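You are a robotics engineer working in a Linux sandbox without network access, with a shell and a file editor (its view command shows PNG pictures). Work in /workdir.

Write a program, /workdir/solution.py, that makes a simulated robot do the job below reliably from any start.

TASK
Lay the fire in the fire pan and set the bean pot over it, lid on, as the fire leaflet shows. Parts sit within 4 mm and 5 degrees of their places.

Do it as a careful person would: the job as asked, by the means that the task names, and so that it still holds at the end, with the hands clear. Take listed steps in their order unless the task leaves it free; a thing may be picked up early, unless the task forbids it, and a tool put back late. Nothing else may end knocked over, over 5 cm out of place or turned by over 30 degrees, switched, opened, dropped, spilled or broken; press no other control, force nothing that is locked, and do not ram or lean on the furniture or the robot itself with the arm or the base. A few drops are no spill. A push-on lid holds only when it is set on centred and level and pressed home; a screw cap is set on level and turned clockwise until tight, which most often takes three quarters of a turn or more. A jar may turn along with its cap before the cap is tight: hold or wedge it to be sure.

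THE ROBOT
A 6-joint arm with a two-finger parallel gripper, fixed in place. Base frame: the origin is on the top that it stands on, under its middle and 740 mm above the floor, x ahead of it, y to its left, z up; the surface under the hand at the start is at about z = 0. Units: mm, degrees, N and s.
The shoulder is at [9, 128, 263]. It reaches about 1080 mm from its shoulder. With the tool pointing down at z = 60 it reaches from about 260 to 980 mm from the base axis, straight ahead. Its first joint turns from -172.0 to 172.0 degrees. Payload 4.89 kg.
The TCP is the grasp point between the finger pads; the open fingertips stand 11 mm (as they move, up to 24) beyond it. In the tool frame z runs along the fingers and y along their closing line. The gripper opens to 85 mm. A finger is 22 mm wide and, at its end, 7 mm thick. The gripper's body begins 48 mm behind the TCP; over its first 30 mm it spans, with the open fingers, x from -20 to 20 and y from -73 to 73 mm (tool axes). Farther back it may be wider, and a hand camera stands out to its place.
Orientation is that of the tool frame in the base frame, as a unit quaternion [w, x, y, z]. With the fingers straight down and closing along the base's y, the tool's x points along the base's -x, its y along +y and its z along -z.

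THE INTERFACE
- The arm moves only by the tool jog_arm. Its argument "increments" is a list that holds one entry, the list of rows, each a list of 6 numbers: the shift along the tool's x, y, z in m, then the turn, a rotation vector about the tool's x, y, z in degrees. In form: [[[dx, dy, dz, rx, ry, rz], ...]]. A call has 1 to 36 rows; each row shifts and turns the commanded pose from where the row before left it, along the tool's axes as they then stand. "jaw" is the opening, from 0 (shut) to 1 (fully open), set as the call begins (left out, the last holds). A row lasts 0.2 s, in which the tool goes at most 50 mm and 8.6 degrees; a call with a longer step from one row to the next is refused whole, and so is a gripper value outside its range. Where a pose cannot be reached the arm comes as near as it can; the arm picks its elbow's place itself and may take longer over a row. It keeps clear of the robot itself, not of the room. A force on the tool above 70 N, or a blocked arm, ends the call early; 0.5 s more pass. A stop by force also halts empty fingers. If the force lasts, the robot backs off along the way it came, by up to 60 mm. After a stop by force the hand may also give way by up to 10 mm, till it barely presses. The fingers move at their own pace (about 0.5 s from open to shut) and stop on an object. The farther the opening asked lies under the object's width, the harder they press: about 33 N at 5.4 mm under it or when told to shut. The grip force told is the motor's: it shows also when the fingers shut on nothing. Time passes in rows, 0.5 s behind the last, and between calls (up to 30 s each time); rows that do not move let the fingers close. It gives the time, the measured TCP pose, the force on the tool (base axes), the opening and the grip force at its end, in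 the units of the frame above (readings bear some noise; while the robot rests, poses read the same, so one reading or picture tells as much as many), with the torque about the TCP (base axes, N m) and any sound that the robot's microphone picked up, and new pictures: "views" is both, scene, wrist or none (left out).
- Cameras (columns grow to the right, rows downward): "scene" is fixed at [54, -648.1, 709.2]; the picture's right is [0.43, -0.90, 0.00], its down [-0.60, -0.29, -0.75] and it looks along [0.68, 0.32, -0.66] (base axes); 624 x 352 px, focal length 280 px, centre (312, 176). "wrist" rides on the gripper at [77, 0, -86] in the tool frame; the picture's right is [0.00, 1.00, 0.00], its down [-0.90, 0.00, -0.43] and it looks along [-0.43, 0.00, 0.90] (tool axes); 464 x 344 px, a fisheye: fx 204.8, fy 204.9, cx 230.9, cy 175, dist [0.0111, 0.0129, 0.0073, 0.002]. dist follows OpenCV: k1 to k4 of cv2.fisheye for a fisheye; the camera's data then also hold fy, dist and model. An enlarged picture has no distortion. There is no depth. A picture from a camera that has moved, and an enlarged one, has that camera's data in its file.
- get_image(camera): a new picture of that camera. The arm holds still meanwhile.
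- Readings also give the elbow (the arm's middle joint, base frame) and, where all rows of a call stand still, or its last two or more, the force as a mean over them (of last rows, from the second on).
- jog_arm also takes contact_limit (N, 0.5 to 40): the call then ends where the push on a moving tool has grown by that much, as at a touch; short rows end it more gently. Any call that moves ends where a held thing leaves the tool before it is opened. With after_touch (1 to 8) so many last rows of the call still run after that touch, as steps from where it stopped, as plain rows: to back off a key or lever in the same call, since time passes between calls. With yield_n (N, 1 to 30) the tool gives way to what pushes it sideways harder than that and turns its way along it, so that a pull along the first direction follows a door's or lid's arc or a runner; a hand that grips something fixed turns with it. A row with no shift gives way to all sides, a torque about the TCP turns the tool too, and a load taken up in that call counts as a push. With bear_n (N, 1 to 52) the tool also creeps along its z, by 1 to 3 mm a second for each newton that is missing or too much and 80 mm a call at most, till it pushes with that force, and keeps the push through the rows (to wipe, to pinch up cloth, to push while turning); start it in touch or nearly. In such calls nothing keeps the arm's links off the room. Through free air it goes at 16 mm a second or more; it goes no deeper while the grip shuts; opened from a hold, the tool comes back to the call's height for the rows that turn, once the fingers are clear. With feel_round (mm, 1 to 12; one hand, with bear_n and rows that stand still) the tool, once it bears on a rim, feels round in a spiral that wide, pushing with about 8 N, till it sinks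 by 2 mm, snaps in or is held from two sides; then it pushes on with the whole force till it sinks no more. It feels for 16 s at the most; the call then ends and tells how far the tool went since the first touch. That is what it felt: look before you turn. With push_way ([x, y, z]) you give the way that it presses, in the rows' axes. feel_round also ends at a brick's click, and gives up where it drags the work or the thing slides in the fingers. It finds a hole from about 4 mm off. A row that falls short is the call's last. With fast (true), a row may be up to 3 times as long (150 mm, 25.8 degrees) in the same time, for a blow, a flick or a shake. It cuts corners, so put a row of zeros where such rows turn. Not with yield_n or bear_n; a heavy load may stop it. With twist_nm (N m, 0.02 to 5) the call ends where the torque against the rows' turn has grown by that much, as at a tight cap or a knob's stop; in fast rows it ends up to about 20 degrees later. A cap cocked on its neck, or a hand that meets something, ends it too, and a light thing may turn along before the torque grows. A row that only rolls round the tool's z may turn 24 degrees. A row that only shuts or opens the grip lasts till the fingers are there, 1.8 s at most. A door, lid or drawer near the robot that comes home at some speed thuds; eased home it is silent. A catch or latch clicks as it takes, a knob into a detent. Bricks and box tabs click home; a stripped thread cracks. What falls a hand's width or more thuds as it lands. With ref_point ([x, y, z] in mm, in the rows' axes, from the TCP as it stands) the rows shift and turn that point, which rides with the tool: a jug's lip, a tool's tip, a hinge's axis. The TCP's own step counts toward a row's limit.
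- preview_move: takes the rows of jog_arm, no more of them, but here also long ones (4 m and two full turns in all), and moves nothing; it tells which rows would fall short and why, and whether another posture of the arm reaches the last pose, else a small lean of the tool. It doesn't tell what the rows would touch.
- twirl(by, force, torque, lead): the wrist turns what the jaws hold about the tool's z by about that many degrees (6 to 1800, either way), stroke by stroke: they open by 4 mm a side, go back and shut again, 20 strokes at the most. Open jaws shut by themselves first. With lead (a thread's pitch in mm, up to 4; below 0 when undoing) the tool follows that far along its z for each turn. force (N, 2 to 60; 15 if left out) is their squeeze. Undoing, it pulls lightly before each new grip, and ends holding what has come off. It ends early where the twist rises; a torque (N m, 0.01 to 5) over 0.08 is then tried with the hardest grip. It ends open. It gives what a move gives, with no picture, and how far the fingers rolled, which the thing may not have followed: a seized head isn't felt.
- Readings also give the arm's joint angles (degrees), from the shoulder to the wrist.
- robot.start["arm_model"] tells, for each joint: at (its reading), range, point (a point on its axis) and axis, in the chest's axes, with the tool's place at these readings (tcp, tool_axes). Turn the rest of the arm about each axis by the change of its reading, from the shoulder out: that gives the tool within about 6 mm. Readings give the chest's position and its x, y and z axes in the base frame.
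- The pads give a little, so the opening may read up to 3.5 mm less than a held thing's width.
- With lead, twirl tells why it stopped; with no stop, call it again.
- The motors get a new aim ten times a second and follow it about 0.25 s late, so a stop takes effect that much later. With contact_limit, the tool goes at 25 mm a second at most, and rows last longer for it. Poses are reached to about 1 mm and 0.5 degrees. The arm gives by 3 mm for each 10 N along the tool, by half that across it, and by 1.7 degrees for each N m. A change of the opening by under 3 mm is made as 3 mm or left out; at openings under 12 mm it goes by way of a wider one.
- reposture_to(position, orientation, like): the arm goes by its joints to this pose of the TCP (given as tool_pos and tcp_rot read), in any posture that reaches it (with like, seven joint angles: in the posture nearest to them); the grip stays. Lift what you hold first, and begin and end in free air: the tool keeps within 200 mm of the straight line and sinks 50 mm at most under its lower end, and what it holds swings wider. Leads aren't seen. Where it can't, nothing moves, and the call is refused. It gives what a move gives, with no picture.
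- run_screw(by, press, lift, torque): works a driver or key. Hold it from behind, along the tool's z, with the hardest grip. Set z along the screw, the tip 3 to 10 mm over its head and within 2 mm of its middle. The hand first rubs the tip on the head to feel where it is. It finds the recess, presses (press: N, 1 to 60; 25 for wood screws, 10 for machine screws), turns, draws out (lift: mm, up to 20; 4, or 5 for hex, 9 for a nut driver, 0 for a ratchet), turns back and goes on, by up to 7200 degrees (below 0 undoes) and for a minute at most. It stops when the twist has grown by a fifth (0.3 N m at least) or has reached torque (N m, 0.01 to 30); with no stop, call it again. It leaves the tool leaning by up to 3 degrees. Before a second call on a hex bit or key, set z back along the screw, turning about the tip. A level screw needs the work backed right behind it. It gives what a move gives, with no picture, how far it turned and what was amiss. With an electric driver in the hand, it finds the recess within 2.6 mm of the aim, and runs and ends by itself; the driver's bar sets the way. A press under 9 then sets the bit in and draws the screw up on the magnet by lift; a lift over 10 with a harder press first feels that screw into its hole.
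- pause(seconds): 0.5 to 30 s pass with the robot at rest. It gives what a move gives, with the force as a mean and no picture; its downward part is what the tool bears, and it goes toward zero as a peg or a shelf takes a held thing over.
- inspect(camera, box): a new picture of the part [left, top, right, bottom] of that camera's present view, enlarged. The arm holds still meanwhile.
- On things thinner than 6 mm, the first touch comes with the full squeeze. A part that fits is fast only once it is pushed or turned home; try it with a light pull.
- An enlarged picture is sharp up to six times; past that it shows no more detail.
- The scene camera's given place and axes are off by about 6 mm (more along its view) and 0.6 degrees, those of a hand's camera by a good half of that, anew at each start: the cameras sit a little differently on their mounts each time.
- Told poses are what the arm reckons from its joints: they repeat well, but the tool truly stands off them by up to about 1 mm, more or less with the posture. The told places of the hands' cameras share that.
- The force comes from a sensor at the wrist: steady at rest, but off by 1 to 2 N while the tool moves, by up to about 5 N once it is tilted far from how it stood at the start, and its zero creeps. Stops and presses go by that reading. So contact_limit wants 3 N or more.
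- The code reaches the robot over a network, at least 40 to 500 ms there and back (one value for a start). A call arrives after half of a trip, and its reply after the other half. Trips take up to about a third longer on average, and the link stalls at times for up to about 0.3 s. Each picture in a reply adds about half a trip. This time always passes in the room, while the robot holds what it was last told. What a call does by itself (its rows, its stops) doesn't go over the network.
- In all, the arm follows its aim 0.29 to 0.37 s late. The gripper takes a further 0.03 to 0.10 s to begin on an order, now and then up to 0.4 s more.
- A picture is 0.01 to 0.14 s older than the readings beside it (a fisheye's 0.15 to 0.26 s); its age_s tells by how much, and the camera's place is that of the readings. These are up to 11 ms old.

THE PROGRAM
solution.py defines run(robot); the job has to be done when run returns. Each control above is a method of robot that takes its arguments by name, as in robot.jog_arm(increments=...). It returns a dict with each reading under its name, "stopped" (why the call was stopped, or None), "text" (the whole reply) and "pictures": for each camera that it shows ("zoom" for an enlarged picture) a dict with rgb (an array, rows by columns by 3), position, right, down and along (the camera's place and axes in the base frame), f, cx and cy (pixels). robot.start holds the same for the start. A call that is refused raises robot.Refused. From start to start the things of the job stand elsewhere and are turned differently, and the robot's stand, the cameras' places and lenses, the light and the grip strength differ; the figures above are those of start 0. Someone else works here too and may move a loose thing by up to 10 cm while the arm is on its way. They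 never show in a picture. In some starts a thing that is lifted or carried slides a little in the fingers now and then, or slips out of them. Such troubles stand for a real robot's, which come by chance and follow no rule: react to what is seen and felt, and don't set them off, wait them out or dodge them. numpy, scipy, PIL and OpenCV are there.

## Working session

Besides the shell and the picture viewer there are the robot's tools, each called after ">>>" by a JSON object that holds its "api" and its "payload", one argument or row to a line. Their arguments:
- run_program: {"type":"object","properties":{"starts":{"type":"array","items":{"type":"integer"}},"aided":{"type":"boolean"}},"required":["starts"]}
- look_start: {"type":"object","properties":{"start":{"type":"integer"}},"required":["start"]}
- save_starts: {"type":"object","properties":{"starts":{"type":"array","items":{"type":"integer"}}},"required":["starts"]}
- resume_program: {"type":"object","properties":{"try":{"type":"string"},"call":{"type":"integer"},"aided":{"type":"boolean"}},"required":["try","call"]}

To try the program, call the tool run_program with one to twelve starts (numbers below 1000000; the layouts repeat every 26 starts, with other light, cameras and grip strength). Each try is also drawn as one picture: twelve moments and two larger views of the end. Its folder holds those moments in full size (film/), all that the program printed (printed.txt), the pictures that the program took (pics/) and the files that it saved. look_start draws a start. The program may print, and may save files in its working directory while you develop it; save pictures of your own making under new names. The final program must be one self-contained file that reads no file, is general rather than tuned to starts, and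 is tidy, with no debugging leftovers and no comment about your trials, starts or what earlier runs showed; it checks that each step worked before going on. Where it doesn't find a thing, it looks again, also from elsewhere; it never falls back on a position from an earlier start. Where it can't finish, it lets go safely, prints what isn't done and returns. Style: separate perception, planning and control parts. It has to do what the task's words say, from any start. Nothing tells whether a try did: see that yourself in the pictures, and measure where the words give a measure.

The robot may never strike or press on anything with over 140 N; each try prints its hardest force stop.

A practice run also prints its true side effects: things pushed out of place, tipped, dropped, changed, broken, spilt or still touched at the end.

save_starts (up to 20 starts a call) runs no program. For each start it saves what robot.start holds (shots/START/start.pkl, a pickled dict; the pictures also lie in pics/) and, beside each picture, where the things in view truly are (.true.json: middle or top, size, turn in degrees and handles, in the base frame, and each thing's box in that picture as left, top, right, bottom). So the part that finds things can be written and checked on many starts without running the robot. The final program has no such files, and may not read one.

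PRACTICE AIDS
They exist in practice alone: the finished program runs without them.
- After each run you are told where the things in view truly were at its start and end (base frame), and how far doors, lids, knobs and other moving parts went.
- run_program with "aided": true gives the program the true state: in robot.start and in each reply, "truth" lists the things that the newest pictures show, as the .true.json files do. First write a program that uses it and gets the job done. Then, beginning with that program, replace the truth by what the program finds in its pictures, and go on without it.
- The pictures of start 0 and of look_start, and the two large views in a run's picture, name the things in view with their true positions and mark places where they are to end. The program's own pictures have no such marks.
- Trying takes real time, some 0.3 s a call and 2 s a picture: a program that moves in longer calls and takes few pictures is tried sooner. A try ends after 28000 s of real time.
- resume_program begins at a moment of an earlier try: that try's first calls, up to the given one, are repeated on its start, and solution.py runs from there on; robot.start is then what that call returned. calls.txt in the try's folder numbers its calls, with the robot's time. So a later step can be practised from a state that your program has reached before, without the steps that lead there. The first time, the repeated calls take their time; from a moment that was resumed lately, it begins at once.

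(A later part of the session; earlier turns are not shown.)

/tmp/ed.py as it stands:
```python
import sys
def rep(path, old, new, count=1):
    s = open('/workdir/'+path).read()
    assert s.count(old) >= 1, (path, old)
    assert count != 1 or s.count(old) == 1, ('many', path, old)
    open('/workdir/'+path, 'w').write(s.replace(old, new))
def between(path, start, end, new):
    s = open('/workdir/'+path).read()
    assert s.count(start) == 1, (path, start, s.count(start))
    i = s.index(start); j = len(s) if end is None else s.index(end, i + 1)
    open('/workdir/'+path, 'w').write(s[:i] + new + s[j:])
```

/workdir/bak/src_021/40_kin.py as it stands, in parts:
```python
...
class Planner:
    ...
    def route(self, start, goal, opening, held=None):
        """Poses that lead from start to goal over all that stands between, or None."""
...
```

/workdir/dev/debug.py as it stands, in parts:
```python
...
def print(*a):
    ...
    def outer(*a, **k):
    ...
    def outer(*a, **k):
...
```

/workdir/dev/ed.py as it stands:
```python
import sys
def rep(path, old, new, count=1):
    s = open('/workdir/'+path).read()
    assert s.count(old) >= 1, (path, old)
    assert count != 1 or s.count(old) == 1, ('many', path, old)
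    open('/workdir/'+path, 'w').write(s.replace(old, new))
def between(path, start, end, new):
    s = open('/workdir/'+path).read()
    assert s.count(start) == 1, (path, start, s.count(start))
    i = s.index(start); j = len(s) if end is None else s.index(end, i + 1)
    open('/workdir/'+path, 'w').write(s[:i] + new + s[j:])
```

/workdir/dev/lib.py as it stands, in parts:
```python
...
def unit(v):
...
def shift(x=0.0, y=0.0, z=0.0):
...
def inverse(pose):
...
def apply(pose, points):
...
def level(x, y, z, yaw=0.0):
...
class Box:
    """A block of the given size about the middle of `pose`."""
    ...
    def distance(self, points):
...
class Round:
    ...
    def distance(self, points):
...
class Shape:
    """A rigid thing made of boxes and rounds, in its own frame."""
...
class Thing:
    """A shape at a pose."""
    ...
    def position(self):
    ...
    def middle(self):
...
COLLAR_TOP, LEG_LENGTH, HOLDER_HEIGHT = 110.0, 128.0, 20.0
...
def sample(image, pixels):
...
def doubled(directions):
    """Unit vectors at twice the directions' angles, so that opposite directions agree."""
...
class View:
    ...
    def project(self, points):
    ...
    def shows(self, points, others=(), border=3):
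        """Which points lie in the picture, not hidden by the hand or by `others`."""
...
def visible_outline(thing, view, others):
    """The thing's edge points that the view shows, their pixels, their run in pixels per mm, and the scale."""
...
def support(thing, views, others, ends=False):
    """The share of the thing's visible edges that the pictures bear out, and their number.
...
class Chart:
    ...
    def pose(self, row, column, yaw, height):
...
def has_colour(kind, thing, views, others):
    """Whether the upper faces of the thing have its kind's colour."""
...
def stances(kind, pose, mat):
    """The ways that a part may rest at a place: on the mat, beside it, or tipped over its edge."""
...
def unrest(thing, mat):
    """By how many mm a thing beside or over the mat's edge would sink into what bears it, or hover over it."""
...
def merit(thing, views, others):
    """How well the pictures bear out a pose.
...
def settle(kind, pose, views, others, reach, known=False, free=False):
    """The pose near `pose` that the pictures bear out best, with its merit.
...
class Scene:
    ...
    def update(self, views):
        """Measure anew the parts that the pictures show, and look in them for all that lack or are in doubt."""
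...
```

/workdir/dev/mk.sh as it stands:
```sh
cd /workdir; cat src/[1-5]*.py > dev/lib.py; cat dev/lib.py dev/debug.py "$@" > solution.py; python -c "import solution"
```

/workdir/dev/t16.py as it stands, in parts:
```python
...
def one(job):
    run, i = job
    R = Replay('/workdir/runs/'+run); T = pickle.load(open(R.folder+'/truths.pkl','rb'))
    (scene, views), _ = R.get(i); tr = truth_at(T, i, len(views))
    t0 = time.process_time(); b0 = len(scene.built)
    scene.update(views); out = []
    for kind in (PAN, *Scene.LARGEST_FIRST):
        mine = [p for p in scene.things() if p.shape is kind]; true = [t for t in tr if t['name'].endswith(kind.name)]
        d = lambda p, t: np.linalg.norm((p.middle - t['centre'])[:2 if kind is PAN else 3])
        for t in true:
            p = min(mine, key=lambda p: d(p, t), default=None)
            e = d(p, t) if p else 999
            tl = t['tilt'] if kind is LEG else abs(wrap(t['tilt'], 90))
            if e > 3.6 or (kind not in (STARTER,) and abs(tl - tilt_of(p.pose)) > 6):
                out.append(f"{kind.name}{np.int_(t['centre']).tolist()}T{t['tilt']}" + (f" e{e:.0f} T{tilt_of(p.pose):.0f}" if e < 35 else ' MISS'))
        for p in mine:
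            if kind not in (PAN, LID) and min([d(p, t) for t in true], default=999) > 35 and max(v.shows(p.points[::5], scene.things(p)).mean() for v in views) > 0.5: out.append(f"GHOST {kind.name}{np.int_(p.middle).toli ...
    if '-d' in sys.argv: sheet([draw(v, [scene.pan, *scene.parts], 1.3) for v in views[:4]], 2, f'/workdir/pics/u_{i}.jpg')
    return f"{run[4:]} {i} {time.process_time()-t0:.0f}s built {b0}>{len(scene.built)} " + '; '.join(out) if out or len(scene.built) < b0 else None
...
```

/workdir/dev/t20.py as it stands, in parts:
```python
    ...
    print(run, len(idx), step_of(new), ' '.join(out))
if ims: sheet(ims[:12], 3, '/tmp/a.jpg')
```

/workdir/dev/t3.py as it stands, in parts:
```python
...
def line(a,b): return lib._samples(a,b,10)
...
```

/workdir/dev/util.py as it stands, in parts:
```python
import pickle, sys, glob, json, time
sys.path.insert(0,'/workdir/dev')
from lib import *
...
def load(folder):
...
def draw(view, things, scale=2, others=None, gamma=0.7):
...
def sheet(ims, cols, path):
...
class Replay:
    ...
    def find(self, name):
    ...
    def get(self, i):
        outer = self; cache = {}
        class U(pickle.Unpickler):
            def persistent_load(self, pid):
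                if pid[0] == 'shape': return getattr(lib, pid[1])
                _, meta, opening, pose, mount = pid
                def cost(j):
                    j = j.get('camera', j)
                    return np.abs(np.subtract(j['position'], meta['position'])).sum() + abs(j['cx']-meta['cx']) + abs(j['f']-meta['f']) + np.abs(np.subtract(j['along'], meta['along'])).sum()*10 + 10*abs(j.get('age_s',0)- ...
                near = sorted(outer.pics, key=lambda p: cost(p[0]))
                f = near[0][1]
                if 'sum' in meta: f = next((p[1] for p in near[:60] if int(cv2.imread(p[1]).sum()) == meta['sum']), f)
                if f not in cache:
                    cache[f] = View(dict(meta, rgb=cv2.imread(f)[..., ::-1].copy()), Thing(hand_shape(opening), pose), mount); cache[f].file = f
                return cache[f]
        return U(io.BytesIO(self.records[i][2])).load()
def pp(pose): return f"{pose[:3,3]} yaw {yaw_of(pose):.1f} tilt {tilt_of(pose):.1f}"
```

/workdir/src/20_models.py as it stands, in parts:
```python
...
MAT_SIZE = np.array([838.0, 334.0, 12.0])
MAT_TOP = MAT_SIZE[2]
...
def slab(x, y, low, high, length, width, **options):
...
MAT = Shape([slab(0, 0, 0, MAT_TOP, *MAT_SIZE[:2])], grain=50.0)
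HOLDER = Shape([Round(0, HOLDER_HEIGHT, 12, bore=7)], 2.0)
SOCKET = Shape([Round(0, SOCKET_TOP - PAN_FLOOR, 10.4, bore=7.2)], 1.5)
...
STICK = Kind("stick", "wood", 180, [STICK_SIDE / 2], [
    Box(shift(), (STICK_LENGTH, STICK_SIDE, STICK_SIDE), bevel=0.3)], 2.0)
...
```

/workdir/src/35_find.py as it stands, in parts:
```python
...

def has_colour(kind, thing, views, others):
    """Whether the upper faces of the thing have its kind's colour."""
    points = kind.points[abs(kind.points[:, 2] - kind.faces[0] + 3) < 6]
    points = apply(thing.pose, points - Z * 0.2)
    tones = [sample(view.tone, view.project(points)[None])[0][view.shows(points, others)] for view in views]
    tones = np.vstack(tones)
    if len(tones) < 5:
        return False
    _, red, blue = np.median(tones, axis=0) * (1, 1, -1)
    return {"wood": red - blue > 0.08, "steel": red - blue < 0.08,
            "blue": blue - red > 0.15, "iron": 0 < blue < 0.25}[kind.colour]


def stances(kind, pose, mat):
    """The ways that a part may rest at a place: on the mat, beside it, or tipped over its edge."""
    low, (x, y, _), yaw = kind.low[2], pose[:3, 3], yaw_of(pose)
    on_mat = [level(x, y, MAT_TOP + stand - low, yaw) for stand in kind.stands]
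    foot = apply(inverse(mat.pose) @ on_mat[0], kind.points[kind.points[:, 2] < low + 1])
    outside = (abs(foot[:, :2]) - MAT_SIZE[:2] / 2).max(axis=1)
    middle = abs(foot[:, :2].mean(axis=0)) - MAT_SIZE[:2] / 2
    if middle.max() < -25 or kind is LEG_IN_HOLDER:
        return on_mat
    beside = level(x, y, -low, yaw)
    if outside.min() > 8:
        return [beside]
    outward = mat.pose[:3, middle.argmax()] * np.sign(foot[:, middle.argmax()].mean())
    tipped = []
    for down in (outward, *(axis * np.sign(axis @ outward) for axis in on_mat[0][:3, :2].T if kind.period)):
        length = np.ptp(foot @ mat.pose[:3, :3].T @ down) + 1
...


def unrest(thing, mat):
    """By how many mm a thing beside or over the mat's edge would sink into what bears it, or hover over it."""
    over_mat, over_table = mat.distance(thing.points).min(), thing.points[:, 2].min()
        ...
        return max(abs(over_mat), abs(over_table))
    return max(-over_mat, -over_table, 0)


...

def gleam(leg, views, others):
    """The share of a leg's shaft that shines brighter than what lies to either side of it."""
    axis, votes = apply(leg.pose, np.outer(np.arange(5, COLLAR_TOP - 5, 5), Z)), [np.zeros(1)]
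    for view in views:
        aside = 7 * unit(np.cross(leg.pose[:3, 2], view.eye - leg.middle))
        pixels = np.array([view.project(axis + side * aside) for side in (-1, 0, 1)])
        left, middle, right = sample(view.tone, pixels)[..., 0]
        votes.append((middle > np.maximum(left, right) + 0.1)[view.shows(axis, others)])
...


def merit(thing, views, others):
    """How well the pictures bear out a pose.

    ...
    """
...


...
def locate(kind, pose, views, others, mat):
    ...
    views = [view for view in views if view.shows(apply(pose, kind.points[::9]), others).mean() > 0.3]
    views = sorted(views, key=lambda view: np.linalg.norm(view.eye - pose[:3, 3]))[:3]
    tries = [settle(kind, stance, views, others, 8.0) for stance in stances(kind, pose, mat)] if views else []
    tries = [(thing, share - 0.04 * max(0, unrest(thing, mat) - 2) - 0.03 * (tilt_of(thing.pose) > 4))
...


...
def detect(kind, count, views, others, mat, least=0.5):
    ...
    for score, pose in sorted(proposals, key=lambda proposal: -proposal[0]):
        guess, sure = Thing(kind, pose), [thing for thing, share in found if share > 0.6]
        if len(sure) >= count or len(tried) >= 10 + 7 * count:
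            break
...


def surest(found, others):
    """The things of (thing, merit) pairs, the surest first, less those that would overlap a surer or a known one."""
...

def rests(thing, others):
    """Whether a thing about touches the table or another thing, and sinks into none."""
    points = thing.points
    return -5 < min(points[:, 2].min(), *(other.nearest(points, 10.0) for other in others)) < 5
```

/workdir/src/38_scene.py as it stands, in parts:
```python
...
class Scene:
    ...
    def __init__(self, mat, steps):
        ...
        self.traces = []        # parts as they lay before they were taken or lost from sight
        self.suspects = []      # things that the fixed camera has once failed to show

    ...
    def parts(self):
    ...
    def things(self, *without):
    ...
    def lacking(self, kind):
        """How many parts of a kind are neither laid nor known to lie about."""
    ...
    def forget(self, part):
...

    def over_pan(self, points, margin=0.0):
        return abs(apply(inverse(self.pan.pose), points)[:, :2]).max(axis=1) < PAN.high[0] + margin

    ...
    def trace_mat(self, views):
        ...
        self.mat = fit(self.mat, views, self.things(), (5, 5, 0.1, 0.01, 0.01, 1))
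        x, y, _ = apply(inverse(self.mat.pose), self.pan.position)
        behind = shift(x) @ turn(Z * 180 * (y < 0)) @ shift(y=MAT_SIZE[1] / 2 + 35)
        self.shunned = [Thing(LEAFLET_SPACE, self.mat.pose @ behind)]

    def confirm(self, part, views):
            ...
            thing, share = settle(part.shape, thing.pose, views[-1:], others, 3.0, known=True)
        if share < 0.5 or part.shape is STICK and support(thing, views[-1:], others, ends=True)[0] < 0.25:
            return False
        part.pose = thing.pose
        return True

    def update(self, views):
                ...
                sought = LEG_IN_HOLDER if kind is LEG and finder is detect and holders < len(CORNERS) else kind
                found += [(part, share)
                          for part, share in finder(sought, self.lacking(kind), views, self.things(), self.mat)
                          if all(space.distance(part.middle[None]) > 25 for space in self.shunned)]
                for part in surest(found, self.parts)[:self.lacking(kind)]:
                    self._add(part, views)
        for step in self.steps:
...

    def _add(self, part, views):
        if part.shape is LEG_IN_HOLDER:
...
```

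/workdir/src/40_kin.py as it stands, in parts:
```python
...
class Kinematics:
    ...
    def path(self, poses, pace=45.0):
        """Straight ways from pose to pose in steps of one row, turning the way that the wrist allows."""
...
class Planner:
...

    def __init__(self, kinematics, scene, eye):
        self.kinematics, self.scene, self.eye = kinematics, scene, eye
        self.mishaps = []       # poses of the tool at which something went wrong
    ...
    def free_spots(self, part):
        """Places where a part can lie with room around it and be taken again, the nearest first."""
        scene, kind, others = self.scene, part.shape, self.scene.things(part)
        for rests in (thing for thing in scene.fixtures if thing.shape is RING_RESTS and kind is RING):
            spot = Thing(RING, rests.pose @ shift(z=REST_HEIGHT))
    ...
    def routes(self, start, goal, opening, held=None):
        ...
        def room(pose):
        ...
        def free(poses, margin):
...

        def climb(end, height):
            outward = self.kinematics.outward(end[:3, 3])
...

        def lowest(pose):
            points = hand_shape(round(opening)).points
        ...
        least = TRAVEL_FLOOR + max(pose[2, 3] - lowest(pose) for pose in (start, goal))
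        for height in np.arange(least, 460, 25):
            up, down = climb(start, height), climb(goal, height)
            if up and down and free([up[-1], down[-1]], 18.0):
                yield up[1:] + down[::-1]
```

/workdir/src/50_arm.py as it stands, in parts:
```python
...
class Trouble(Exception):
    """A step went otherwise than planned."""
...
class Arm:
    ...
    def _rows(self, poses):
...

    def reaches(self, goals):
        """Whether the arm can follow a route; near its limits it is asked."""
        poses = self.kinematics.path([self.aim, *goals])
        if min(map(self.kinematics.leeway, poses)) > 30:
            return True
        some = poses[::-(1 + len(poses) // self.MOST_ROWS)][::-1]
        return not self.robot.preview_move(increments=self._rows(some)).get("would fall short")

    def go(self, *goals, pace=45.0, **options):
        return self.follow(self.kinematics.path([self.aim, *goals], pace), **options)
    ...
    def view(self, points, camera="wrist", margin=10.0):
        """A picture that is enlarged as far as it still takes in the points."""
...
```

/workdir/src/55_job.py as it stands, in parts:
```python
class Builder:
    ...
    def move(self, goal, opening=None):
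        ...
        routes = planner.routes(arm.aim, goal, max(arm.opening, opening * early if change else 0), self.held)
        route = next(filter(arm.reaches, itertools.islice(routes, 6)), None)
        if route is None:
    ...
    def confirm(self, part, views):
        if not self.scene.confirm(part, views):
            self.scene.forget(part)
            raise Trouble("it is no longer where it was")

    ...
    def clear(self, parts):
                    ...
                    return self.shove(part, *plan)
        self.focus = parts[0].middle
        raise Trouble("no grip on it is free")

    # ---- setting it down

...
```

```bash
cd /workdir; grep -l "confirm grate True.*0.5[5-9]\]" runs/02*/log.txt; cat > /tmp/e.py <<'EOF'
import sys; sys.path.insert(0,'/workdir/dev')
from ed import *
S='src/38_scene.py'; F='src/35_find.py'; K='src/40_kin.py'; A='src/50_arm.py'; J='src/55_job.py'
rep('src/20_models.py', "HOLDER = Shape(", "MAT_BULK = Shape([slab(0, 0, 0, MAT_TOP - 3, *MAT_SIZE[:2] - 2, seen=False)], grain=50.0)    # hides what lies beside it\nHOLDER = Shape(")
rep(S, '''        x, y, _ = apply(inverse(self.mat.pose), self.pan.position)
''', '''        self.fixtures.append(Thing(MAT_BULK, self.mat.pose))
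        x, y, _ = apply(inverse(self.mat.pose), self.pan.position)
''')
rep(K, '''        scene, kind, others = self.scene, part.shape, self.scene.things(part)
''', '''        scene, kind = self.scene, part.shape
        others = [thing for thing in scene.things(part) if thing.shape is not MAT_BULK]
''')
rep(F, '''    views = sorted(views, key=lambda view: np.linalg.norm(view.eye - pose[:3, 3]))[:3]
''', '''    ranges = np.array([np.linalg.norm(view.eye - pose[:3, 3]) for view in views])
    views = [views[index] for index in np.argsort(ranges)[:3] if ranges[index] < 1.25 * ranges.min()]
''')
rep(F, "[thing for thing, share in found if share > 0.6]\n        if len(sure) >= count or", "[thing for thing, share in found if share > 0.7]\n        if len(sure) >= count or")
between(F, 'def rests(thing, others):', None, '''def rests(thing, others):
    """Whether a thing about touches the table or another thing and sinks into none; a stick has to balance, too."""
    points = thing.points
    gaps = np.min([points[:, 2], *(other.distance(points) for other in others)], axis=0)
    borne = thing.shape.points[gaps < 5, 0]
    return -5 < gaps.min() < 5 and (thing.shape is not STICK or borne.min() < 8 and borne.max() > -8)
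''')
rep(S, '''        self.suspects = []      #''', '''        self.phantoms = []      # parts as they were taken to lie, where a close look then showed none
        self.suspects = []      #''')
rep(S, '''        if share < 0.5 or part.shape is STICK and support(thing, views[-1:], others, ends=True)[0] < 0.25:
            return False
        part.pose = thing.pose
        return True
''', '''        if share < 0.6 or part.shape is STICK and support(thing, views[-1:], others, ends=True)[0] < 0.25:
            self.phantoms.append(copy.copy(part))
            self.forget(part)
            return False
        part.pose = thing.pose
        return True
''')
rep(J, '''            self.scene.forget(part)
            raise Trouble("it is no longer where it was")''', '''            raise Trouble("it is no longer where it was")''')
between(S, '''                found += [(part, share)
''', '''                    self._add(part, views)''', '''                found += finder(sought, self.lacking(kind), views, self.things(), self.mat)
                found = [(part, share - self._mistrust(part)) for part, share in found]
                for part in surest([pair for pair in found if pair[1] > 0.35], self.parts)[:self.lacking(kind)]:
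''')
rep(S, '''    def _add(self''', '''    def _mistrust(self, part):
        """What is taken off a find's merit: pictures in the leaflet and chance edges can look like a part."""
        if any(space.distance(part.middle[None]) < 25 for space in self.shunned):
            return 1.0
        return 0.17 * sum(phantom.shape is part.shape and np.linalg.norm(phantom.middle - part.middle) < 25
                          for phantom in self.phantoms)

    def _add(self''')
between(A, '    def reaches(self, goals):', '    def go(self', '''    def reaches(self, goals):
        """Whether the arm can follow a route."""
        poses = self.kinematics.path([self.aim, *goals])
        some = poses[::-(1 + len(poses) // self.MOST_ROWS)][::-1]
        return not self.robot.preview_move(increments=self._rows(some)).get("would fall short")

''')
between(K, '        def climb(end, height):', '        def lowest(pose):', '''        def climb(end, height, least_aside):
            outward = self.kinematics.outward(end[:3, 3])
            outward *= np.sign(550 - (end[:3, 3] - self.kinematics.shoulder) @ outward)
            rise = max(0, height - end[2, 3])
            for aside, first in itertools.product(range(least_aside, 201, 40), (0, 0.5)):
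                poses = [shift(*outward * across + Z * rise * up) @ end
                         for across, up in ((0, 0), (0, first), (aside, first), (aside, 1))]
                if free(poses[-1:], 18.0) and free(poses, min(10.0, room(end) - 2)):
                    return poses

''')
rep(K, '''        for height in np.arange(least, 460, 25):
            up, down = climb(start, height), climb(goal, height)
''', '''        for height, aside in itertools.product(np.arange(least, 460, 25), (0, 120)):
            up, down = climb(start, height, aside), climb(goal, height, aside)
''')
EOF
python3 /tmp/e.py; sh dev/mk.sh; grep -n "def update" -A32 src/38_scene.py
```

```text
runs/026_start15/log.txt
126:    def update(self, views):
127-        """Measure anew the parts that the pictures show, and look in them for all that lack or are in doubt."""
128-        self.find_pan(views)
129-        laid, present = [step for step in self.steps if step.part], self.parts
130-        goals = [Thing(step.kind, self.goal(step)) for step in self.open_steps]
131-        for step in reversed(laid):
132-            if not self._stays(step, views):
133-                self.loose.append(step.part)
134-                step.part = None
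135-        for (finder, sure), kind in itertools.product(((detect, 0.75), (rummage, 0.45)), self.LARGEST_FIRST):
136-            doubted = [part for part in self.loose
137-                       if part.shape is kind and remeasure(part, views, self.things(part), askew=True) < sure]
138-            if doubted or self.lacking(kind):
139-                guesses = [guess for guess in self.traces + goals if guess.shape is kind and guess not in self.parts]
140-                found = self._borne_out(doubted + guesses, views, present)
141-                for part in doubted:
142-                    self.forget(part)
143-                holders = sum(thing.shape is HOLDER for thing in self.fixtures)
144-                sought = LEG_IN_HOLDER if kind is LEG and finder is detect and holders < len(CORNERS) else kind
145-                found += finder(sought, self.lacking(kind), views, self.things(), self.mat)
146-                found = [(part, share - self._mistrust(part)) for part, share in found]
147-                for part in surest([pair for pair in found if pair[1] > 0.35], self.parts)[:self.lacking(kind)]:
148-                    self._add(part, views)
149-        for step in self.steps:
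150-            self._sort_out(step, self.STILL_IN_PLACE if step in laid else self.WELL_LAID)
151-
152-    def _stays(self, step, views):
153-        """Measure a laid part anew; tells whether it is still in its place. A covered one shows less clearly."""
154-        part = step.part
155-        covered = any(other.middle[2] > part.middle[2] + 5 and other.nearest(part.points, 30.0) < 30
156-                      for other in self.built if other.shape is not LEG)
157-        share = remeasure(part, views, self.things(part), gain=0.2 if covered else 0.1)
158-        least = 0.22 if covered or part.shape is LEG else 0.56
```

```bash
cd /workdir; cat > /tmp/e.py <<'EOF'
import sys; sys.path.insert(0,'/workdir/dev')
from ed import *
K='src/40_kin.py'
rep(K, "def climb(end, height, least_aside):", "def climb(end, height, detours):")
rep(K, "for aside, first in itertools.product(range(least_aside, 201, 40), (0, 0.5)):", "for aside, first in detours:")
rep(K, '''        for height, aside in itertools.product(np.arange(least, 460, 25), (0, 120)):
            up, down = climb(start, height, aside), climb(goal, height, aside)
''', '''        for height, detours in itertools.product(np.arange(least, 460, 25), (self.UP_FIRST, self.ASIDE_FIRST)):
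            up, down = climb(start, height, detours), climb(goal, height, detours)
''')
rep(K, '''    def __init__(self, kinematics, scene, eye):
''', '''    # Ways to climb from a pose: how far toward the middle of the arm's reach, and after what share of the rise.
    UP_FIRST, ASIDE_FIRST = [(0, 0), *itertools.product((40, 80, 120, 160, 200), (0.5, 0))], [(120, 0), (0, 0)]

    def __init__(self, kinematics, scene, eye):
''')
rep('src/55_job.py', "itertools.islice(routes, 6)", "itertools.islice(routes, 8)")
rep('dev/util.py', '''        return U(io.BytesIO(self.records[i][2])).load()''', '''        r = U(io.BytesIO(self.records[i][2])).load()
        for a in r[0]:
            s = getattr(a, 'scene', a)
            if isinstance(s, Scene):
                s.__dict__.setdefault('phantoms', [])
                if s.shunned and not any(f.shape is MAT_BULK for f in s.fixtures): s.fixtures.append(Thing(MAT_BULK, s.mat.pose))
        return r''')
EOF
python3 /tmp/e.py; sh dev/mk.sh; cd dev; export OMP_NUM_THREADS=1 OPENBLAS_NUM_THREADS=1
python3 - <<'EOF'
from util import *
for s in (17,18,19,20,24,25,15,22):
    R = Replay(f'/workdir/runs/028_start{s}'); print(s, [(i, R.records[i][1]) for i in R.find('update')])
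EOF
```

```text
17 [(9, 0)]
18 [(9, 0), (20, 3), (47, 13), (62, 21), (91, 36), (116, 50), (141, 64), (166, 78), (191, 92), (216, 106), (241, 120), (266, 134), (291, 148), (304, 155), (329, 169), (354, 183), (383, 198), (408, 212), (433, 226), (458, 240), (487, 255), (506, 266), (512, 271), (517, 275), (580, 300), (591, 307), (616, 321), (641, 335), (660, 346), (666, 351), (671, 355), (715, 369), (925, 400), (938, 404), (951, 408)]
19 [(9, 0), (48, 17), (73, 31), (116, 53), (131, 61), (156, 75), (181, 89), (206, 103), (221, 111), (260, 132), (299, 153), (310, 160), (325, 168), (378, 196), (411, 214)]
20 [(9, 0), (50, 17), (265, 126), (271, 131), (310, 144), (343, 162), (383, 176), (397, 183), (430, 201)]
24 [(9, 0), (34, 10), (63, 25), (88, 39), (141, 67), (166, 81), (191, 95), (216, 109), (241, 123), (256, 131), (281, 145), (348, 180), (358, 186), (383, 200), (402, 211), (408, 216), (468, 240), (493, 254), (540, 278), (554, 285), (603, 310), (617, 317), (666, 342), (691, 356), (710, 367), (716, 372), (721, 376)]
25 [(9, 0), (33, 9), (60, 23), (101, 44), (112, 51), (195, 93), (312, 153), (407, 195), (511, 241), (548, 255), (658, 299)]
15 [(9, 0), (252, 119), (292, 133), (361, 168)]
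22 [(9, 0), (252, 119)]
```

```bash
cd /workdir/dev; export OMP_NUM_THREADS=1 OPENBLAS_NUM_THREADS=1; sed -n 40,60p t16.py; time python3 t16.py 028_start17:9 028_start18:9:116:487:506:517:660:671 028_start19:9:299:325:411 028_start20:9:265:271:343 028_start24:9:402:408 028_start25:9:60:101:195:312 028_start15:9:252 028_start22:9:252
```

```text
        key = r.split(' ', 3)[3]
        if key != last: print(r[:230])
        last = key
    print(len(jobs), 'updates,', len(list(filter(None, res))), 'with remarks')
start17 9 35s built 0>0 stick[1027, 59, 9]T0 e14 T0
start19 9 29s built 0>0 stick[554, -74, 17]T21 e1 T36; leg[430, 83, 76]T0 e4 T4
start19 299 11s built 12>12 leg[431, 83, 76]T0 e4 T0
start20 271 15s built 16>16 stick[505, 163, 90]T0 MISS; GHOST stick[796, 288, 21]
start24 408 13s built 15>15 leg[462, 246, 80]T0 e4 T0
start25 9 19s built 0>0 leg[430, 33, 76]T0 e4 T4
start25 60 17s built 2>2 pot[957, 185, 40]T0 e5 T0; stick[947, 10, 21]T0 e4 T0; leg[430, 33, 76]T0 e4 T0
start25 101 17s built 4>4 pot[957, 185, 40]T0 e5 T0; stick[947, 10, 21]T0 e4 T0; leg[430, 33, 76]T0 e4 T0
start25 195 7s built 9>9 stick[597, 153, 36]T0 e4 T0; leg[430, 33, 76]T0 e4 T0
start25 312 6s built 17>17 stick[597, 153, 36]T0 e4 T0
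start15 9 18s built 0>0 stick[894, -69, 19]T21 e2 T10
28 updates, 11 with remarks
real	3m19.323s
user	6m16.370s
sys	0m1.274s
```

```bash
cd /workdir; cat > /tmp/e.py <<'EOF'
import sys; sys.path.insert(0,'/workdir/dev')
from ed import *
rep('src/35_find.py', '''    """By how many mm a thing beside or over the mat's edge would sink into what bears it, or hover over it."""''', '''    """By how many mm a thing at the mat's edge would sink into what bears it, hover over it or overhang it."""''')
rep('src/35_find.py', '''    return max(-over_mat, -over_table, 0)
''', '''    overhang = mat.distance(thing.position[None] * (1, 1, 0) + Z)[0] if over_table > MAT_TOP / 2 else 0
    return max(-over_mat, -over_table, overhang, 0)
''')
EOF
python3 /tmp/e.py; sh dev/mk.sh; cd dev;  export OMP_NUM_THREADS=1 OPENBLAS_NUM_THREADS=1; python3 t16.py 028_start17:9 028_start15:9
```

```text
start17 9 31s built 0>0 stick[1027, 59, 9]T0 MISS; GHOST stick[115, 162, 21]
start15 9 19s built 0>0 stick[894, -69, 19]T21 e2 T10
2 updates, 2 with remarks
```

>>> {"api": "run_program", "payload": {
  "starts": [17,18,24,20],
  "aided": true
}}

```text
start 17: the program ran to its end; ended at 607 s after 511 calls; force stops 0; side effects: none; picture: runs/029_start17/film.png
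truly, at the start (base frame, mm): fire grate middle [800.0, 143.0, 18.0], turned 0.0 degrees; fire starter middle [433.0, -17.0, 27.0], turned 28.0 degrees; kindling stick middle [595.0, -39.0, 21.0], turned 0.0 degrees; kindling stick middle [595.0, -88.0, 21.0], turned 0.0 degrees; kindling stick middle [804.0, 25.0, 21.0], turned -148.0 degrees; kindling stick middle [745.0, -56.0, 21.0], turned 6.0 degrees; kindling stick middle [775.0, -107.0, 21.0], turned 7.0 degrees; kindling stick middle [1027.0, 59.0, 9.0], turned 90.0 degrees; kindling stick middle [947.0, -39.0, 21.0], turned 0.0 degrees; kindling stick middle [1006.0, -103.0, 21.0], turned -12.0 degrees; steel leg middle [430.0, 33.0, 76.0], turned 0.0 degrees; steel leg middle [430.0, 88.0, 76.0], turned 0.0 degrees; steel leg middle [430.0, 143.0, 76.0], turned 0.0 degrees; steel leg middle [430.0, 198.0, 76.0], turned 0.0 degrees; pot ring middle [280.0, 123.0, 25.0], turned 0.0 degrees; blue bean pot middle [950.0, 133.0, 40.0], turned 0.0 degrees
truly, at the end (base frame, mm): fire grate middle [596.0, 113.0, 22.0], turned 0.0 degrees; fire starter middle [597.0, 113.0, 42.0], turned 90.0 degrees; kindling stick middle [596.0, 153.0, 36.0], turned 0.0 degrees; kindling stick middle [596.0, 72.0, 36.0], turned 0.0 degrees; kindling stick middle [636.0, 113.0, 54.0], turned -90.0 degrees; kindling stick middle [555.0, 113.0, 54.0], turned -90.0 degrees; kindling stick middle [596.0, 72.0, 72.0], turned 0.0 degrees; kindling stick middle [1027.0, 59.0, 9.0], turned 90.0 degrees; kindling stick middle [596.0, 152.0, 72.0], turned 0.0 degrees; kindling stick middle [635.0, 112.0, 90.0], turned -90.0 degrees; steel leg middle [430.0, 33.0, 76.0], turned 0.0 degrees; steel leg middle [430.0, 88.0, 76.0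], turned 0.0 degrees; steel leg middle [430.0, 143.0, 76.0], turned 0.0 degrees; steel leg middle [430.0, 198.0, 76.0], turned 0.0 degrees; pot ring middle [816.0, 117.0, 16.0], turned 0.0 degrees; blue bean pot middle [950.0, 133.0, 40.0], turned 0.0 degrees

start 18: the program ran to its end; ended at 763 s after 592 calls; force stops 0; side effects: none; picture: runs/029_start18/film.png
truly, at the start (base frame, mm): fire grate middle [750.0, 143.0, 18.0], turned 0.0 degrees; fire starter middle [372.0, -89.0, 27.0], turned -79.0 degrees; kindling stick middle [432.0, -34.0, 21.0], turned -1.0 degrees; kindling stick middle [583.0, -137.0, 9.0], turned -6.0 degrees; kindling stick middle [740.0, 10.0, 21.0], turned 0.0 degrees; kindling stick middle [740.0, -39.0, 21.0], turned 0.0 degrees; kindling stick middle [740.0, -88.0, 21.0], turned 0.0 degrees; kindling stick middle [897.0, 10.0, 21.0], turned 0.0 degrees; kindling stick middle [928.0, -39.0, 21.0], turned 163.0 degrees; kindling stick middle [897.0, -88.0, 21.0], turned 0.0 degrees; steel leg middle [380.0, 33.0, 76.0], turned 0.0 degrees; steel leg middle [380.0, 88.0, 76.0], turned 0.0 degrees; steel leg middle [380.0, 143.0, 76.0], turned 0.0 degrees; steel leg middle [380.0, 198.0, 76.0], turned 0.0 degrees; pot ring middle [230.0, 123.0, 25.0], turned 0.0 degrees; blue bean pot middle [907.0, 178.0, 40.0], turned -142.0 degrees
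truly, at the end (base frame, mm): fire grate middle [545.0, 113.0, 22.0], turned 0.0 degrees; fire starter middle [545.0, 114.0, 42.0], turned 0.0 degrees; kindling stick middle [545.0, 153.0, 36.0], turned 0.0 degrees; kindling stick middle [585.0, 114.0, 54.0], turned 90.0 degrees; kindling stick middle [545.0, 74.0, 36.0], turned 0.0 degrees; kindling stick middle [505.0, 114.0, 54.0], turned -90.0 degrees; kindling stick middle [545.0, 73.0, 72.0], turned 0.0 degrees; kindling stick middle [546.0, 154.0, 72.0], turned 0.0 degrees; kindling stick middle [506.0, 113.0, 90.0], turned 90.0 degrees; kindling stick middle [585.0, 114.0, 90.0], turned 90.0 degrees; steel leg middle [628.0, 30.0, 80.0], turned 15.0 degrees; steel leg middle [628.0, 196.0, 80.0], turned 15.0 degrees; steel leg middle [462.0, 196.0, 80.0], turned 0.0 degrees; steel leg middle [462.0, 29.0, 80.0], turned -15.0 degrees; pot ring middle [545.0, 113.0, 130.0], turned 0.0 degrees; blue bean pot middle [544.0, 113.0, 162.0], turned -90.0 degrees

start 24: the program ran to its end; ended at 655 s after 533 calls; force stops 0; side effects: none; picture: runs/029_start24/film.png
truly, at the start (base frame, mm): fire grate middle [750.0, 193.0, 18.0], turned 0.0 degrees; fire starter middle [395.0, 14.0, 27.0], turned 73.0 degrees; kindling stick middle [545.0, 11.0, 21.0], turned 0.0 degrees; kindling stick middle [545.0, -38.0, 21.0], turned 0.0 degrees; kindling stick middle [740.0, 60.0, 21.0], turned 0.0 degrees; kindling stick middle [740.0, 11.0, 21.0], turned 0.0 degrees; kindling stick middle [740.0, -38.0, 21.0], turned 0.0 degrees; kindling stick middle [934.0, 96.0, 21.0], turned -7.0 degrees; kindling stick middle [959.0, 21.0, 21.0], turned -179.0 degrees; kindling stick middle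 [915.0, -83.0, 9.0], turned -11.0 degrees; steel leg middle [380.0, 83.0, 76.0], turned 0.0 degrees; steel leg middle [380.0, 138.0, 76.0], turned 0.0 degrees; steel leg middle [380.0, 193.0, 76.0], turned 0.0 degrees; steel leg middle [380.0, 248.0, 76.0], turned 0.0 degrees; pot ring middle [230.0, 173.0, 25.0], turned 0.0 degrees; blue bean pot middle [921.0, 185.0, 40.0], turned 79.0 degrees
truly, at the end (base frame, mm): fire grate middle [545.0, 163.0, 22.0], turned 0.0 degrees; fire starter middle [546.0, 163.0, 42.0], turned 90.0 degrees; kindling stick middle [546.0, 203.0, 36.0], turned 0.0 degrees; kindling stick middle [545.0, 122.0, 36.0], turned 0.0 degrees; kindling stick middle [506.0, 162.0, 54.0], turned 90.0 degrees; kindling stick middle [586.0, 162.0, 54.0], turned -90.0 degrees; kindling stick middle [546.0, 122.0, 72.0], turned 0.0 degrees; kindling stick middle [547.0, 202.0, 72.0], turned 0.0 degrees; kindling stick middle [586.0, 163.0, 90.0], turned -90.0 degrees; kindling stick middle [505.0, 163.0, 90.0], turned 90.0 degrees; steel leg middle [628.0, 80.0, 80.0], turned 0.0 degrees; steel leg middle [628.0, 246.0, 80.0], turned 15.0 degrees; steel leg middle [462.0, 246.0, 80.0], turned 15.0 degrees; steel leg middle [462.0, 80.0, 80.0], turned -30.0 degrees; pot ring middle [545.0, 164.0, 130.0], turned 0.0 degrees; blue bean pot middle [545.0, 163.0, 162.0], turned 91.0 degrees

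start 20: the program ran to its end; ended at 700 s after 614 calls; force stops 0; side effects: none; picture: runs/029_start20/film.png
truly, at the start (base frame, mm): fire grate middle [750.0, 193.0, 18.0], turned 0.0 degrees; fire starter middle [342.0, -47.0, 27.0], turned -28.0 degrees; kindling stick middle [572.0, -39.0, 21.0], turned 45.0 degrees; kindling stick middle [448.0, -19.0, 21.0], turned -84.0 degrees; kindling stick middle [740.0, 60.0, 21.0], turned 0.0 degrees; kindling stick middle [740.0, 11.0, 21.0], turned 0.0 degrees; kindling stick middle [777.0, -51.0, 21.0], turned 16.0 degrees; kindling stick middle [897.0, 60.0, 21.0], turned 0.0 degrees; kindling stick middle [897.0, 11.0, 21.0], turned 0.0 degrees; kindling stick middle [955.0, -61.0, 21.0], turned -149.0 degrees; steel leg middle [380.0, 83.0, 76.0], turned 0.0 degrees; steel leg middle [380.0, 138.0, 76.0], turned 0.0 degrees; steel leg middle [380.0, 193.0, 76.0], turned 0.0 degrees; steel leg middle [380.0, 248.0, 76.0], turned 0.0 degrees; pot ring middle [230.0, 173.0, 25.0], turned 0.0 degrees; blue bean pot middle [924.0, 260.0, 40.0], turned -1.0 degrees
truly, at the end (base frame, mm): fire grate middle [545.0, 163.0, 22.0], turned 0.0 degrees; fire starter middle [545.0, 162.0, 42.0], turned 0.0 degrees; kindling stick middle [545.0, 203.0, 36.0], turned 0.0 degrees; kindling stick middle [546.0, 122.0, 36.0], turned 0.0 degrees; kindling stick middle [506.0, 163.0, 54.0], turned 90.0 degrees; kindling stick middle [586.0, 163.0, 54.0], turned 90.0 degrees; kindling stick middle [546.0, 123.0, 72.0], turned 0.0 degrees; kindling stick middle [545.0, 203.0, 72.0], turned 0.0 degrees; kindling stick middle [586.0, 162.0, 90.0], turned 90.0 degrees; kindling stick middle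 [506.0, 162.0, 90.0], turned -90.0 degrees; steel leg middle [628.0, 80.0, 80.0], turned 1.0 degrees; steel leg middle [628.0, 245.0, 80.0], turned 15.0 degrees; steel leg middle [462.0, 245.0, 80.0], turned 16.0 degrees; steel leg middle [462.0, 80.0, 80.0], turned -4.0 degrees; pot ring middle [545.0, 162.0, 130.0], turned 0.0 degrees; blue bean pot middle [546.0, 164.0, 162.0], turned -89.0 degrees
```

```bash
cd /workdir; for s in 17 18 24 20; do echo "--- $s"; grep -h "TROUBLE\|NOTE\|SCORE\|Stopped\|The fire" runs/029_start$s/log.txt | cut -c1-170 | uniq -c | head -24; done
```

```text
--- 17
      1 TROUBLE a stick of layer 4 - it is no longer where it was t=361.3
     16 NOTE route refused by preview
      1 TROUBLE a stick of layer 4 - it is no longer where it was t=383.1
     18 NOTE route refused by preview
      2 NOTE clear [('stick', 166, 106, 9)]
      1 TROUBLE a stick of layer 4 - no grip on it is free t=443.0
     16 NOTE route refused by preview
      1 NOTE clear [('stick', 167, 103, 8)]
      1 TROUBLE a stick of layer 4 - no grip on it is free t=463.8
     16 NOTE route refused by preview
      1 NOTE clear [('stick', 167, 103, 8)]
      1 TROUBLE a stick of layer 4 - no grip on it is free t=489.7
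     16 NOTE route refused by preview
      1 NOTE clear [('stick', 167, 103, 8)]
      1 TROUBLE a stick of layer 4 - no grip on it is free t=515.7
     16 NOTE route refused by preview
      1 NOTE clear [('stick', 167, 103, 8)]
      1 TROUBLE a stick of layer 4 - no grip on it is free t=541.5
     16 NOTE route refused by preview
      1 NOTE clear [('stick', 167, 103, 8)]
      1 TROUBLE a stick of layer 4 - no grip on it is free t=565.9
     16 NOTE route refused by preview
      1 NOTE clear [('stick', 167, 103, 8)]
      1 TROUBLE a stick of layer 4 - no grip on it is free t=590.1
--- 18
      1 TROUBLE a stick of layer 1 - the pan or a part in it has been moved t=147.1
      1 TROUBLE a stick of layer 4 - it slipped out of the fingers t=427.1
      1 The fire is laid and the pot stands over it, lid on.
      1 SCORE gra 0.5/0 sta 1.0/0 sti 0.0/0 sti 1.0/0 sti 1.0/0 sti 1.0/0 sti 0.0/0 sti 1.4/0 sti 1.0/0 sti 1.0/0 leg 0.1/-0 leg 0.1/0 leg 0.1/-0 leg 1.0/0 rin 0.0/0 pot 1.0/0 li
--- 24
      1 The fire is laid and the pot stands over it, lid on.
      1 SCORE gra 0.5/0 sta 1.0/0 sti 1.0/0 sti 1.0/0 sti 1.4/0 sti 1.4/0 sti 1.4/0 sti 2.2/0 sti 1.0/0 sti 0.0/0 leg 0.1/-0 leg 0.1/-0 leg 0.1/0 leg 0.1/0 rin 1.0/0 pot 0.0/1 li
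--- 20
      1 TROUBLE a leg - it slipped out of the fingers t=466.5
      1 TROUBLE a leg - the pan or a part in it has been moved t=502.6
      1 TROUBLE the lid - it is no longer where it was t=627.5
      1 The fire is laid and the pot stands over it, lid on.
      1 SCORE gra 0.5/0 sta 1.0/0 sti 0.0/0 sti 1.4/0 sti 1.0/0 sti 1.0/0 sti 1.0/0 sti 0.0/0 sti 1.4/0 sti 1.4/0 leg 1.0/-0 leg 1.0/-0 leg 0.1/-0 leg 0.1/0 rin 1.0/0 pot 1.4/1 l
```

```bash
cd /workdir; cat > /tmp/v.py <<'EOF'
import sys; sys.path.insert(0,'/workdir/dev')
from util import *
R = Replay('/workdir/runs/029_start17'); idx = R.find('update'); print(idx)
LONG = Shape([Box(shift(), (180, 18, 18), bevel=0.3)], 2.0)
def over(thing, views, others):
    votes = [np.zeros(0)]
    for view in views:
        points, pixels, along, scale = visible_outline(Thing(LONG, thing.pose), view, others)
        if len(pixels):
            edges = sample(view.edges(max(1.0, 0.8 * scale.mean())), pixels[None])[0]
            votes.append(np.clip(2 * (edges * doubled(along)).sum(axis=1), -0.5, 1)[(abs(points[:,0])>68)&(abs(points[:,0])<88)])
    votes = np.concatenate(votes); return votes.sum()/(len(votes)+5)
ims=[]
(scene, views), _ = R.get(idx[0]); scene.update(views)
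for p in scene.loose:
    if p.shape is STICK: print(p.middle.round(), round(merit(p, views, scene.things(p)),2), round(over(p, views, scene.things(p)),2))
true = Thing(STICK, level(1027,59,9,90)); others = [t for t in scene.things() if t.shape is not STICK]
print('true', [round(merit(true,[v],others),2) for v in views], over(true, views[3:4], others))
pose = level(1020,55,21,90)
for st in stances(STICK, pose, scene.mat):
    t, s = settle(STICK, st, views[3:4], others, 8.0); print(pp(st), '->', pp(t.pose), round(s,2), round(unrest(t, scene.mat),1), has_colour(STICK, t, views[3:4], others))
print([round(np.linalg.norm(v.eye-pose[:3,3])) for v in views])
ims += [draw(views[3],[true],3)[900:1300, 300:900], draw(views[2],[true],3)[900:1300, 300:900]]
for i in idx[1:5]:
    (scene, views), _ = R.get(i); scene.update(views)
    for p in scene.loose:
        if p.shape is STICK: print(i, p.middle.round(), round(merit(p, views, scene.things(p)),2), round(over(p, views, scene.things(p)),2)); g = p
ims.append(cv2.resize(draw(views[0],[g],2), (600,400)))
sheet(ims,3,'/tmp/a.jpg')
EOF
export OMP_NUM_THREADS=1 OPENBLAS_NUM_THREADS=1; python3 /tmp/v.py
```

```text
[9, 143, 151, 184, 198, 212, 226, 240, 254]
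[745. -57.  21.] 0.88 0.02
[595. -40.  21.] 0.83 0.11
[804.  24.  21.] 0.82 -0.02
[595. -89.  21.] 0.82 0.04
[947. -39.  21.] 0.8 0.05
[ 776. -108.   21.] 0.82 0.31
[1006. -103.   22.] 0.74 0.08
[115. 162.  21.] 0.77 0.07
true [np.float64(0.0), np.float64(0.0), np.float64(0.52), np.float64(0.63), np.float64(0.16)] 0.14959755542111539
[1020.   55.   21.] yaw 90.0 tilt 0.0 -> [1021.07   55.62   21.  ] yaw 90.0 tilt 0.0 0.67 6.4 True
[1020.   55.    9.] yaw 90.0 tilt 0.0 -> [1027.22   58.94    9.  ] yaw 90.0 tilt 0.0 0.64 0 True
[1020.   55.   19.] yaw 90.0 tilt 23.0 -> [1019.71   54.96   22.41] yaw 89.8 tilt 3.4 0.65 5.0 True
[1020.   55.   19.] yaw 90.0 tilt 9.9 -> [1023.94   58.96   16.43] yaw 86.8 tilt 7.8 0.61 1.2 True
[1020.   55.   19.] yaw 90.0 tilt 23.0 -> [1019.72   54.96   22.41] yaw 89.8 tilt 3.4 0.65 5.0 True
[859, 696, 551, 439, 624]
143 [113. 176.   9.] 0.55 0.36
151 [166. 106.   9.] 0.5 0.35
184 [167. 103.   8.] 0.47 0.42
198 [167. 103.   8.] 0.5 0.4
```

View /tmp/a.jpg

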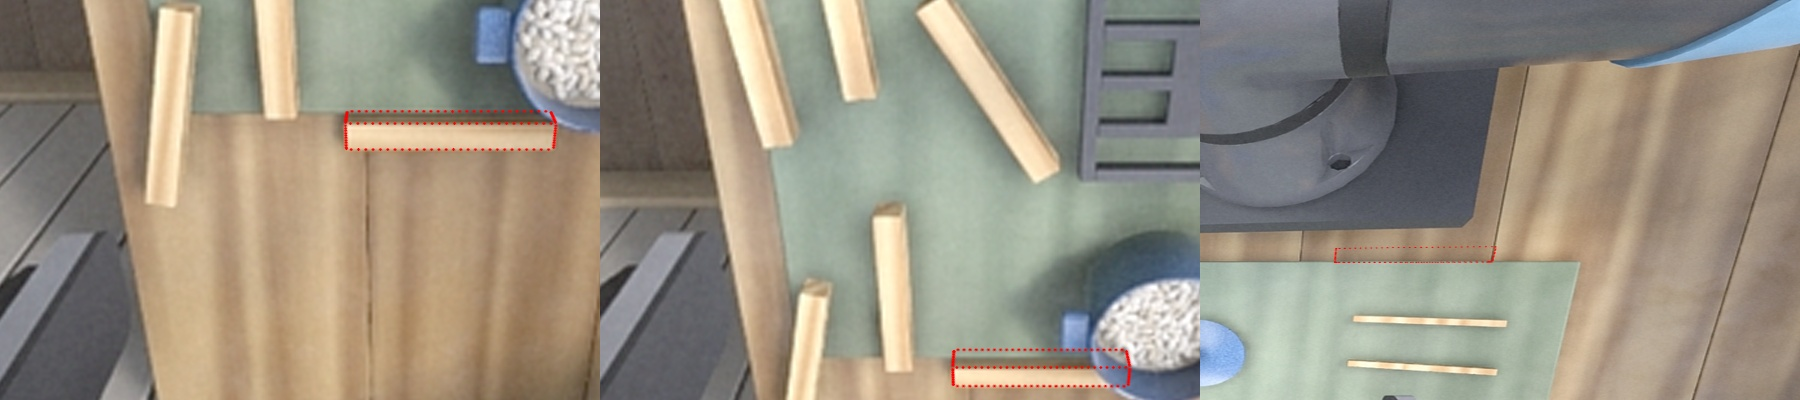

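```bash
cd /workdir; cat > /tmp/e.py <<'EOF'
import sys; sys.path.insert(0,'/workdir/dev')
from ed import *
S='src/38_scene.py'; F='src/35_find.py'; J='src/55_job.py'
between(F, 'def gleam(', 'def merit(', '''def gleam(leg, views, others):
    """The share of a leg's shaft that shines brighter than what lies to either side of it."""
    left, middle, right = tones_across(apply(leg.pose, np.outer(np.arange(5, COLLAR_TOP - 5, 5), Z)), 7, views, others)
    return (middle > np.maximum(left, right) + 0.1)[:, 0].sum() / (len(middle) + 1)


''')
between(F, 'def has_colour(', 'def stances(', '''def tones_across(line, aside, views, others):
    """The tones that the pictures show `aside` mm to the left of a line of points, on it, and to its right."""
    tones = [np.zeros((3, 0, 3))]
    for view in views:
        step = aside * unit(np.cross(line[-1] - line[0], view.eye - line[0]))
        pixels = np.array([view.project(line + side * step) for side in (-1, 0, 1)])
        tones.append(sample(view.tone, pixels)[:, view.shows(line, others)])
    return np.hstack(tones)


def has_colour(kind, thing, views, others):
    """Whether the upper faces of the thing have its kind's colour; a stick has to stand out from the bare table."""
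    points = kind.points[abs(kind.points[:, 2] - kind.faces[0] + 3) < 6]
    points = apply(thing.pose, points - Z * 0.2)
    tones = [sample(view.tone, view.project(points)[None])[0][view.shows(points, others)] for view in views]
    tones = np.vstack(tones)
    if len(tones) < 5:
        return False
    if kind is STICK and thing.points[:, 2].min() < MAT_TOP - 1.5:
        left, middle, right = tones_across(apply(thing.pose, np.outer(range(-55, 56, 5), X) + Z * 4), 16, views, others)
        if (np.linalg.norm([left - middle, right - middle], axis=2).min(axis=0) > 0.1).sum() < len(middle) / 2:
            return False
    _, red, blue = np.median(tones, axis=0) * (1, 1, -1)
    return {"wood": red - blue > 0.08, "steel": red - blue < 0.08,
            "blue": blue - red > 0.15, "iron": 0 < blue < 0.25}[kind.colour]


''')
rep(S, '''            self.phantoms.append(copy.copy(part))
            self.forget(part)
            return False
''', '''            self.dismiss(part)
            return False
''')
rep(S, '''    def over_pan(''', '''    def dismiss(self, part):
        """Forget a part that isn't as it seemed, and be slower to find one there again."""
        self.phantoms.append(copy.copy(part))
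        self.forget(part)

    def over_pan(''')
rep(S, "# parts as they were taken to lie, where a close look then showed none", "# parts as they seemed to lie, where none could then be taken")
rep(J, '''        self.focus = parts[0].middle
        raise Trouble("no grip''', '''        self.focus = parts[0].middle
        if parts[0] in scene.loose:
            scene.dismiss(parts[0])
        raise Trouble("no grip''')
EOF
python3 /tmp/e.py; sh dev/mk.sh
cat > dev/t22.py <<'EOF'
"""contrast of true off-mat sticks and of ghosts"""
from util import *
from multiprocessing import Pool
def con(thing, views):
    left, middle, right = tones_across(apply(thing.pose, np.outer(range(-55, 56, 5), X) + Z * 4), 16, views, [])
    return np.median(np.linalg.norm([left - middle, right - middle], axis=2).min(axis=0)) if len(middle) else np.nan
done = set()
for folder in sorted(glob.glob('/workdir/runs/0[12]*_start*'), reverse=True):
    s = folder.split('start')[1]
    if s in done: continue
    try:
        R = Replay(folder); T = pickle.load(open(folder+'/truths.pkl','rb')); i = R.find('update')[0]; (scene, views), _ = R.get(i)
    except Exception as e: continue
    done.add(s)
    tr = {(*t['centre'], t['yaw']) for n, ts in T if n <= i for t in ts if 'stick' in t['name'] and t['centre'][2] < 20.5}
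    for x, y, z, yaw in tr:
        th = Thing(STICK, level(x, y, z, yaw)); vs = sorted(views, key=lambda v: np.linalg.norm(v.eye - th.position))[:2]
        print(s, x, y, z, [round(float(con(th, [v])), 2) for v in vs])
R = Replay('/workdir/runs/029_start17'); (scene, views), _ = R.get(9)
for p in (level(114,174,15,3), level(115,162,21,3), level(113,176,9,3), level(166,106,9,90)): print('ghost', [round(float(con(Thing(STICK,p), [v])),2) for v in views[:2]])
EOF
cd dev; export OMP_NUM_THREADS=1 OPENBLAS_NUM_THREADS=1; python3 t22.py; python3 t16.py 029_start17:9:143:151:184
```

```text
24 915.0 -83.0 9.0 [0.53, 0.6]
18 583.0 -137.0 9.0 [0.4, 0.47]
17 1027.0 59.0 9.0 [0.42, 0.3]
22 976.0 -125.0 9.0 [0.58, 0.39]
19 554.0 -74.0 17.0 [0.27, 0.3]
15 894.0 -69.0 19.0 [0.39, 0.43]
7 777.0 -86.0 9.0 [0.59, 0.63]
ghost [0.06, nan]
ghost [0.17, nan]
ghost [0.07, nan]
ghost [0.04, nan]
start17 9 23s built 0>0 stick[1027, 59, 9]T0 MISS; GHOST stick[115, 162, 21]; leg[430, 33, 76]T0 e4 T4
start17 143 5s built 9>9 stick[1027, 59, 9]T0 MISS; GHOST stick[113, 175, 9]; leg[430, 33, 76]T0 e4 T4
start17 151 14s built 9>9 stick[1027, 59, 9]T0 MISS; leg[430, 33, 76]T0 e4 T4
start17 184 3s built 9>9 stick[1027, 59, 9]T0 MISS; GHOST stick[166, 103, 7]; leg[430, 33, 76]T0 e4 T4
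4 updates, 4 with remarks
```

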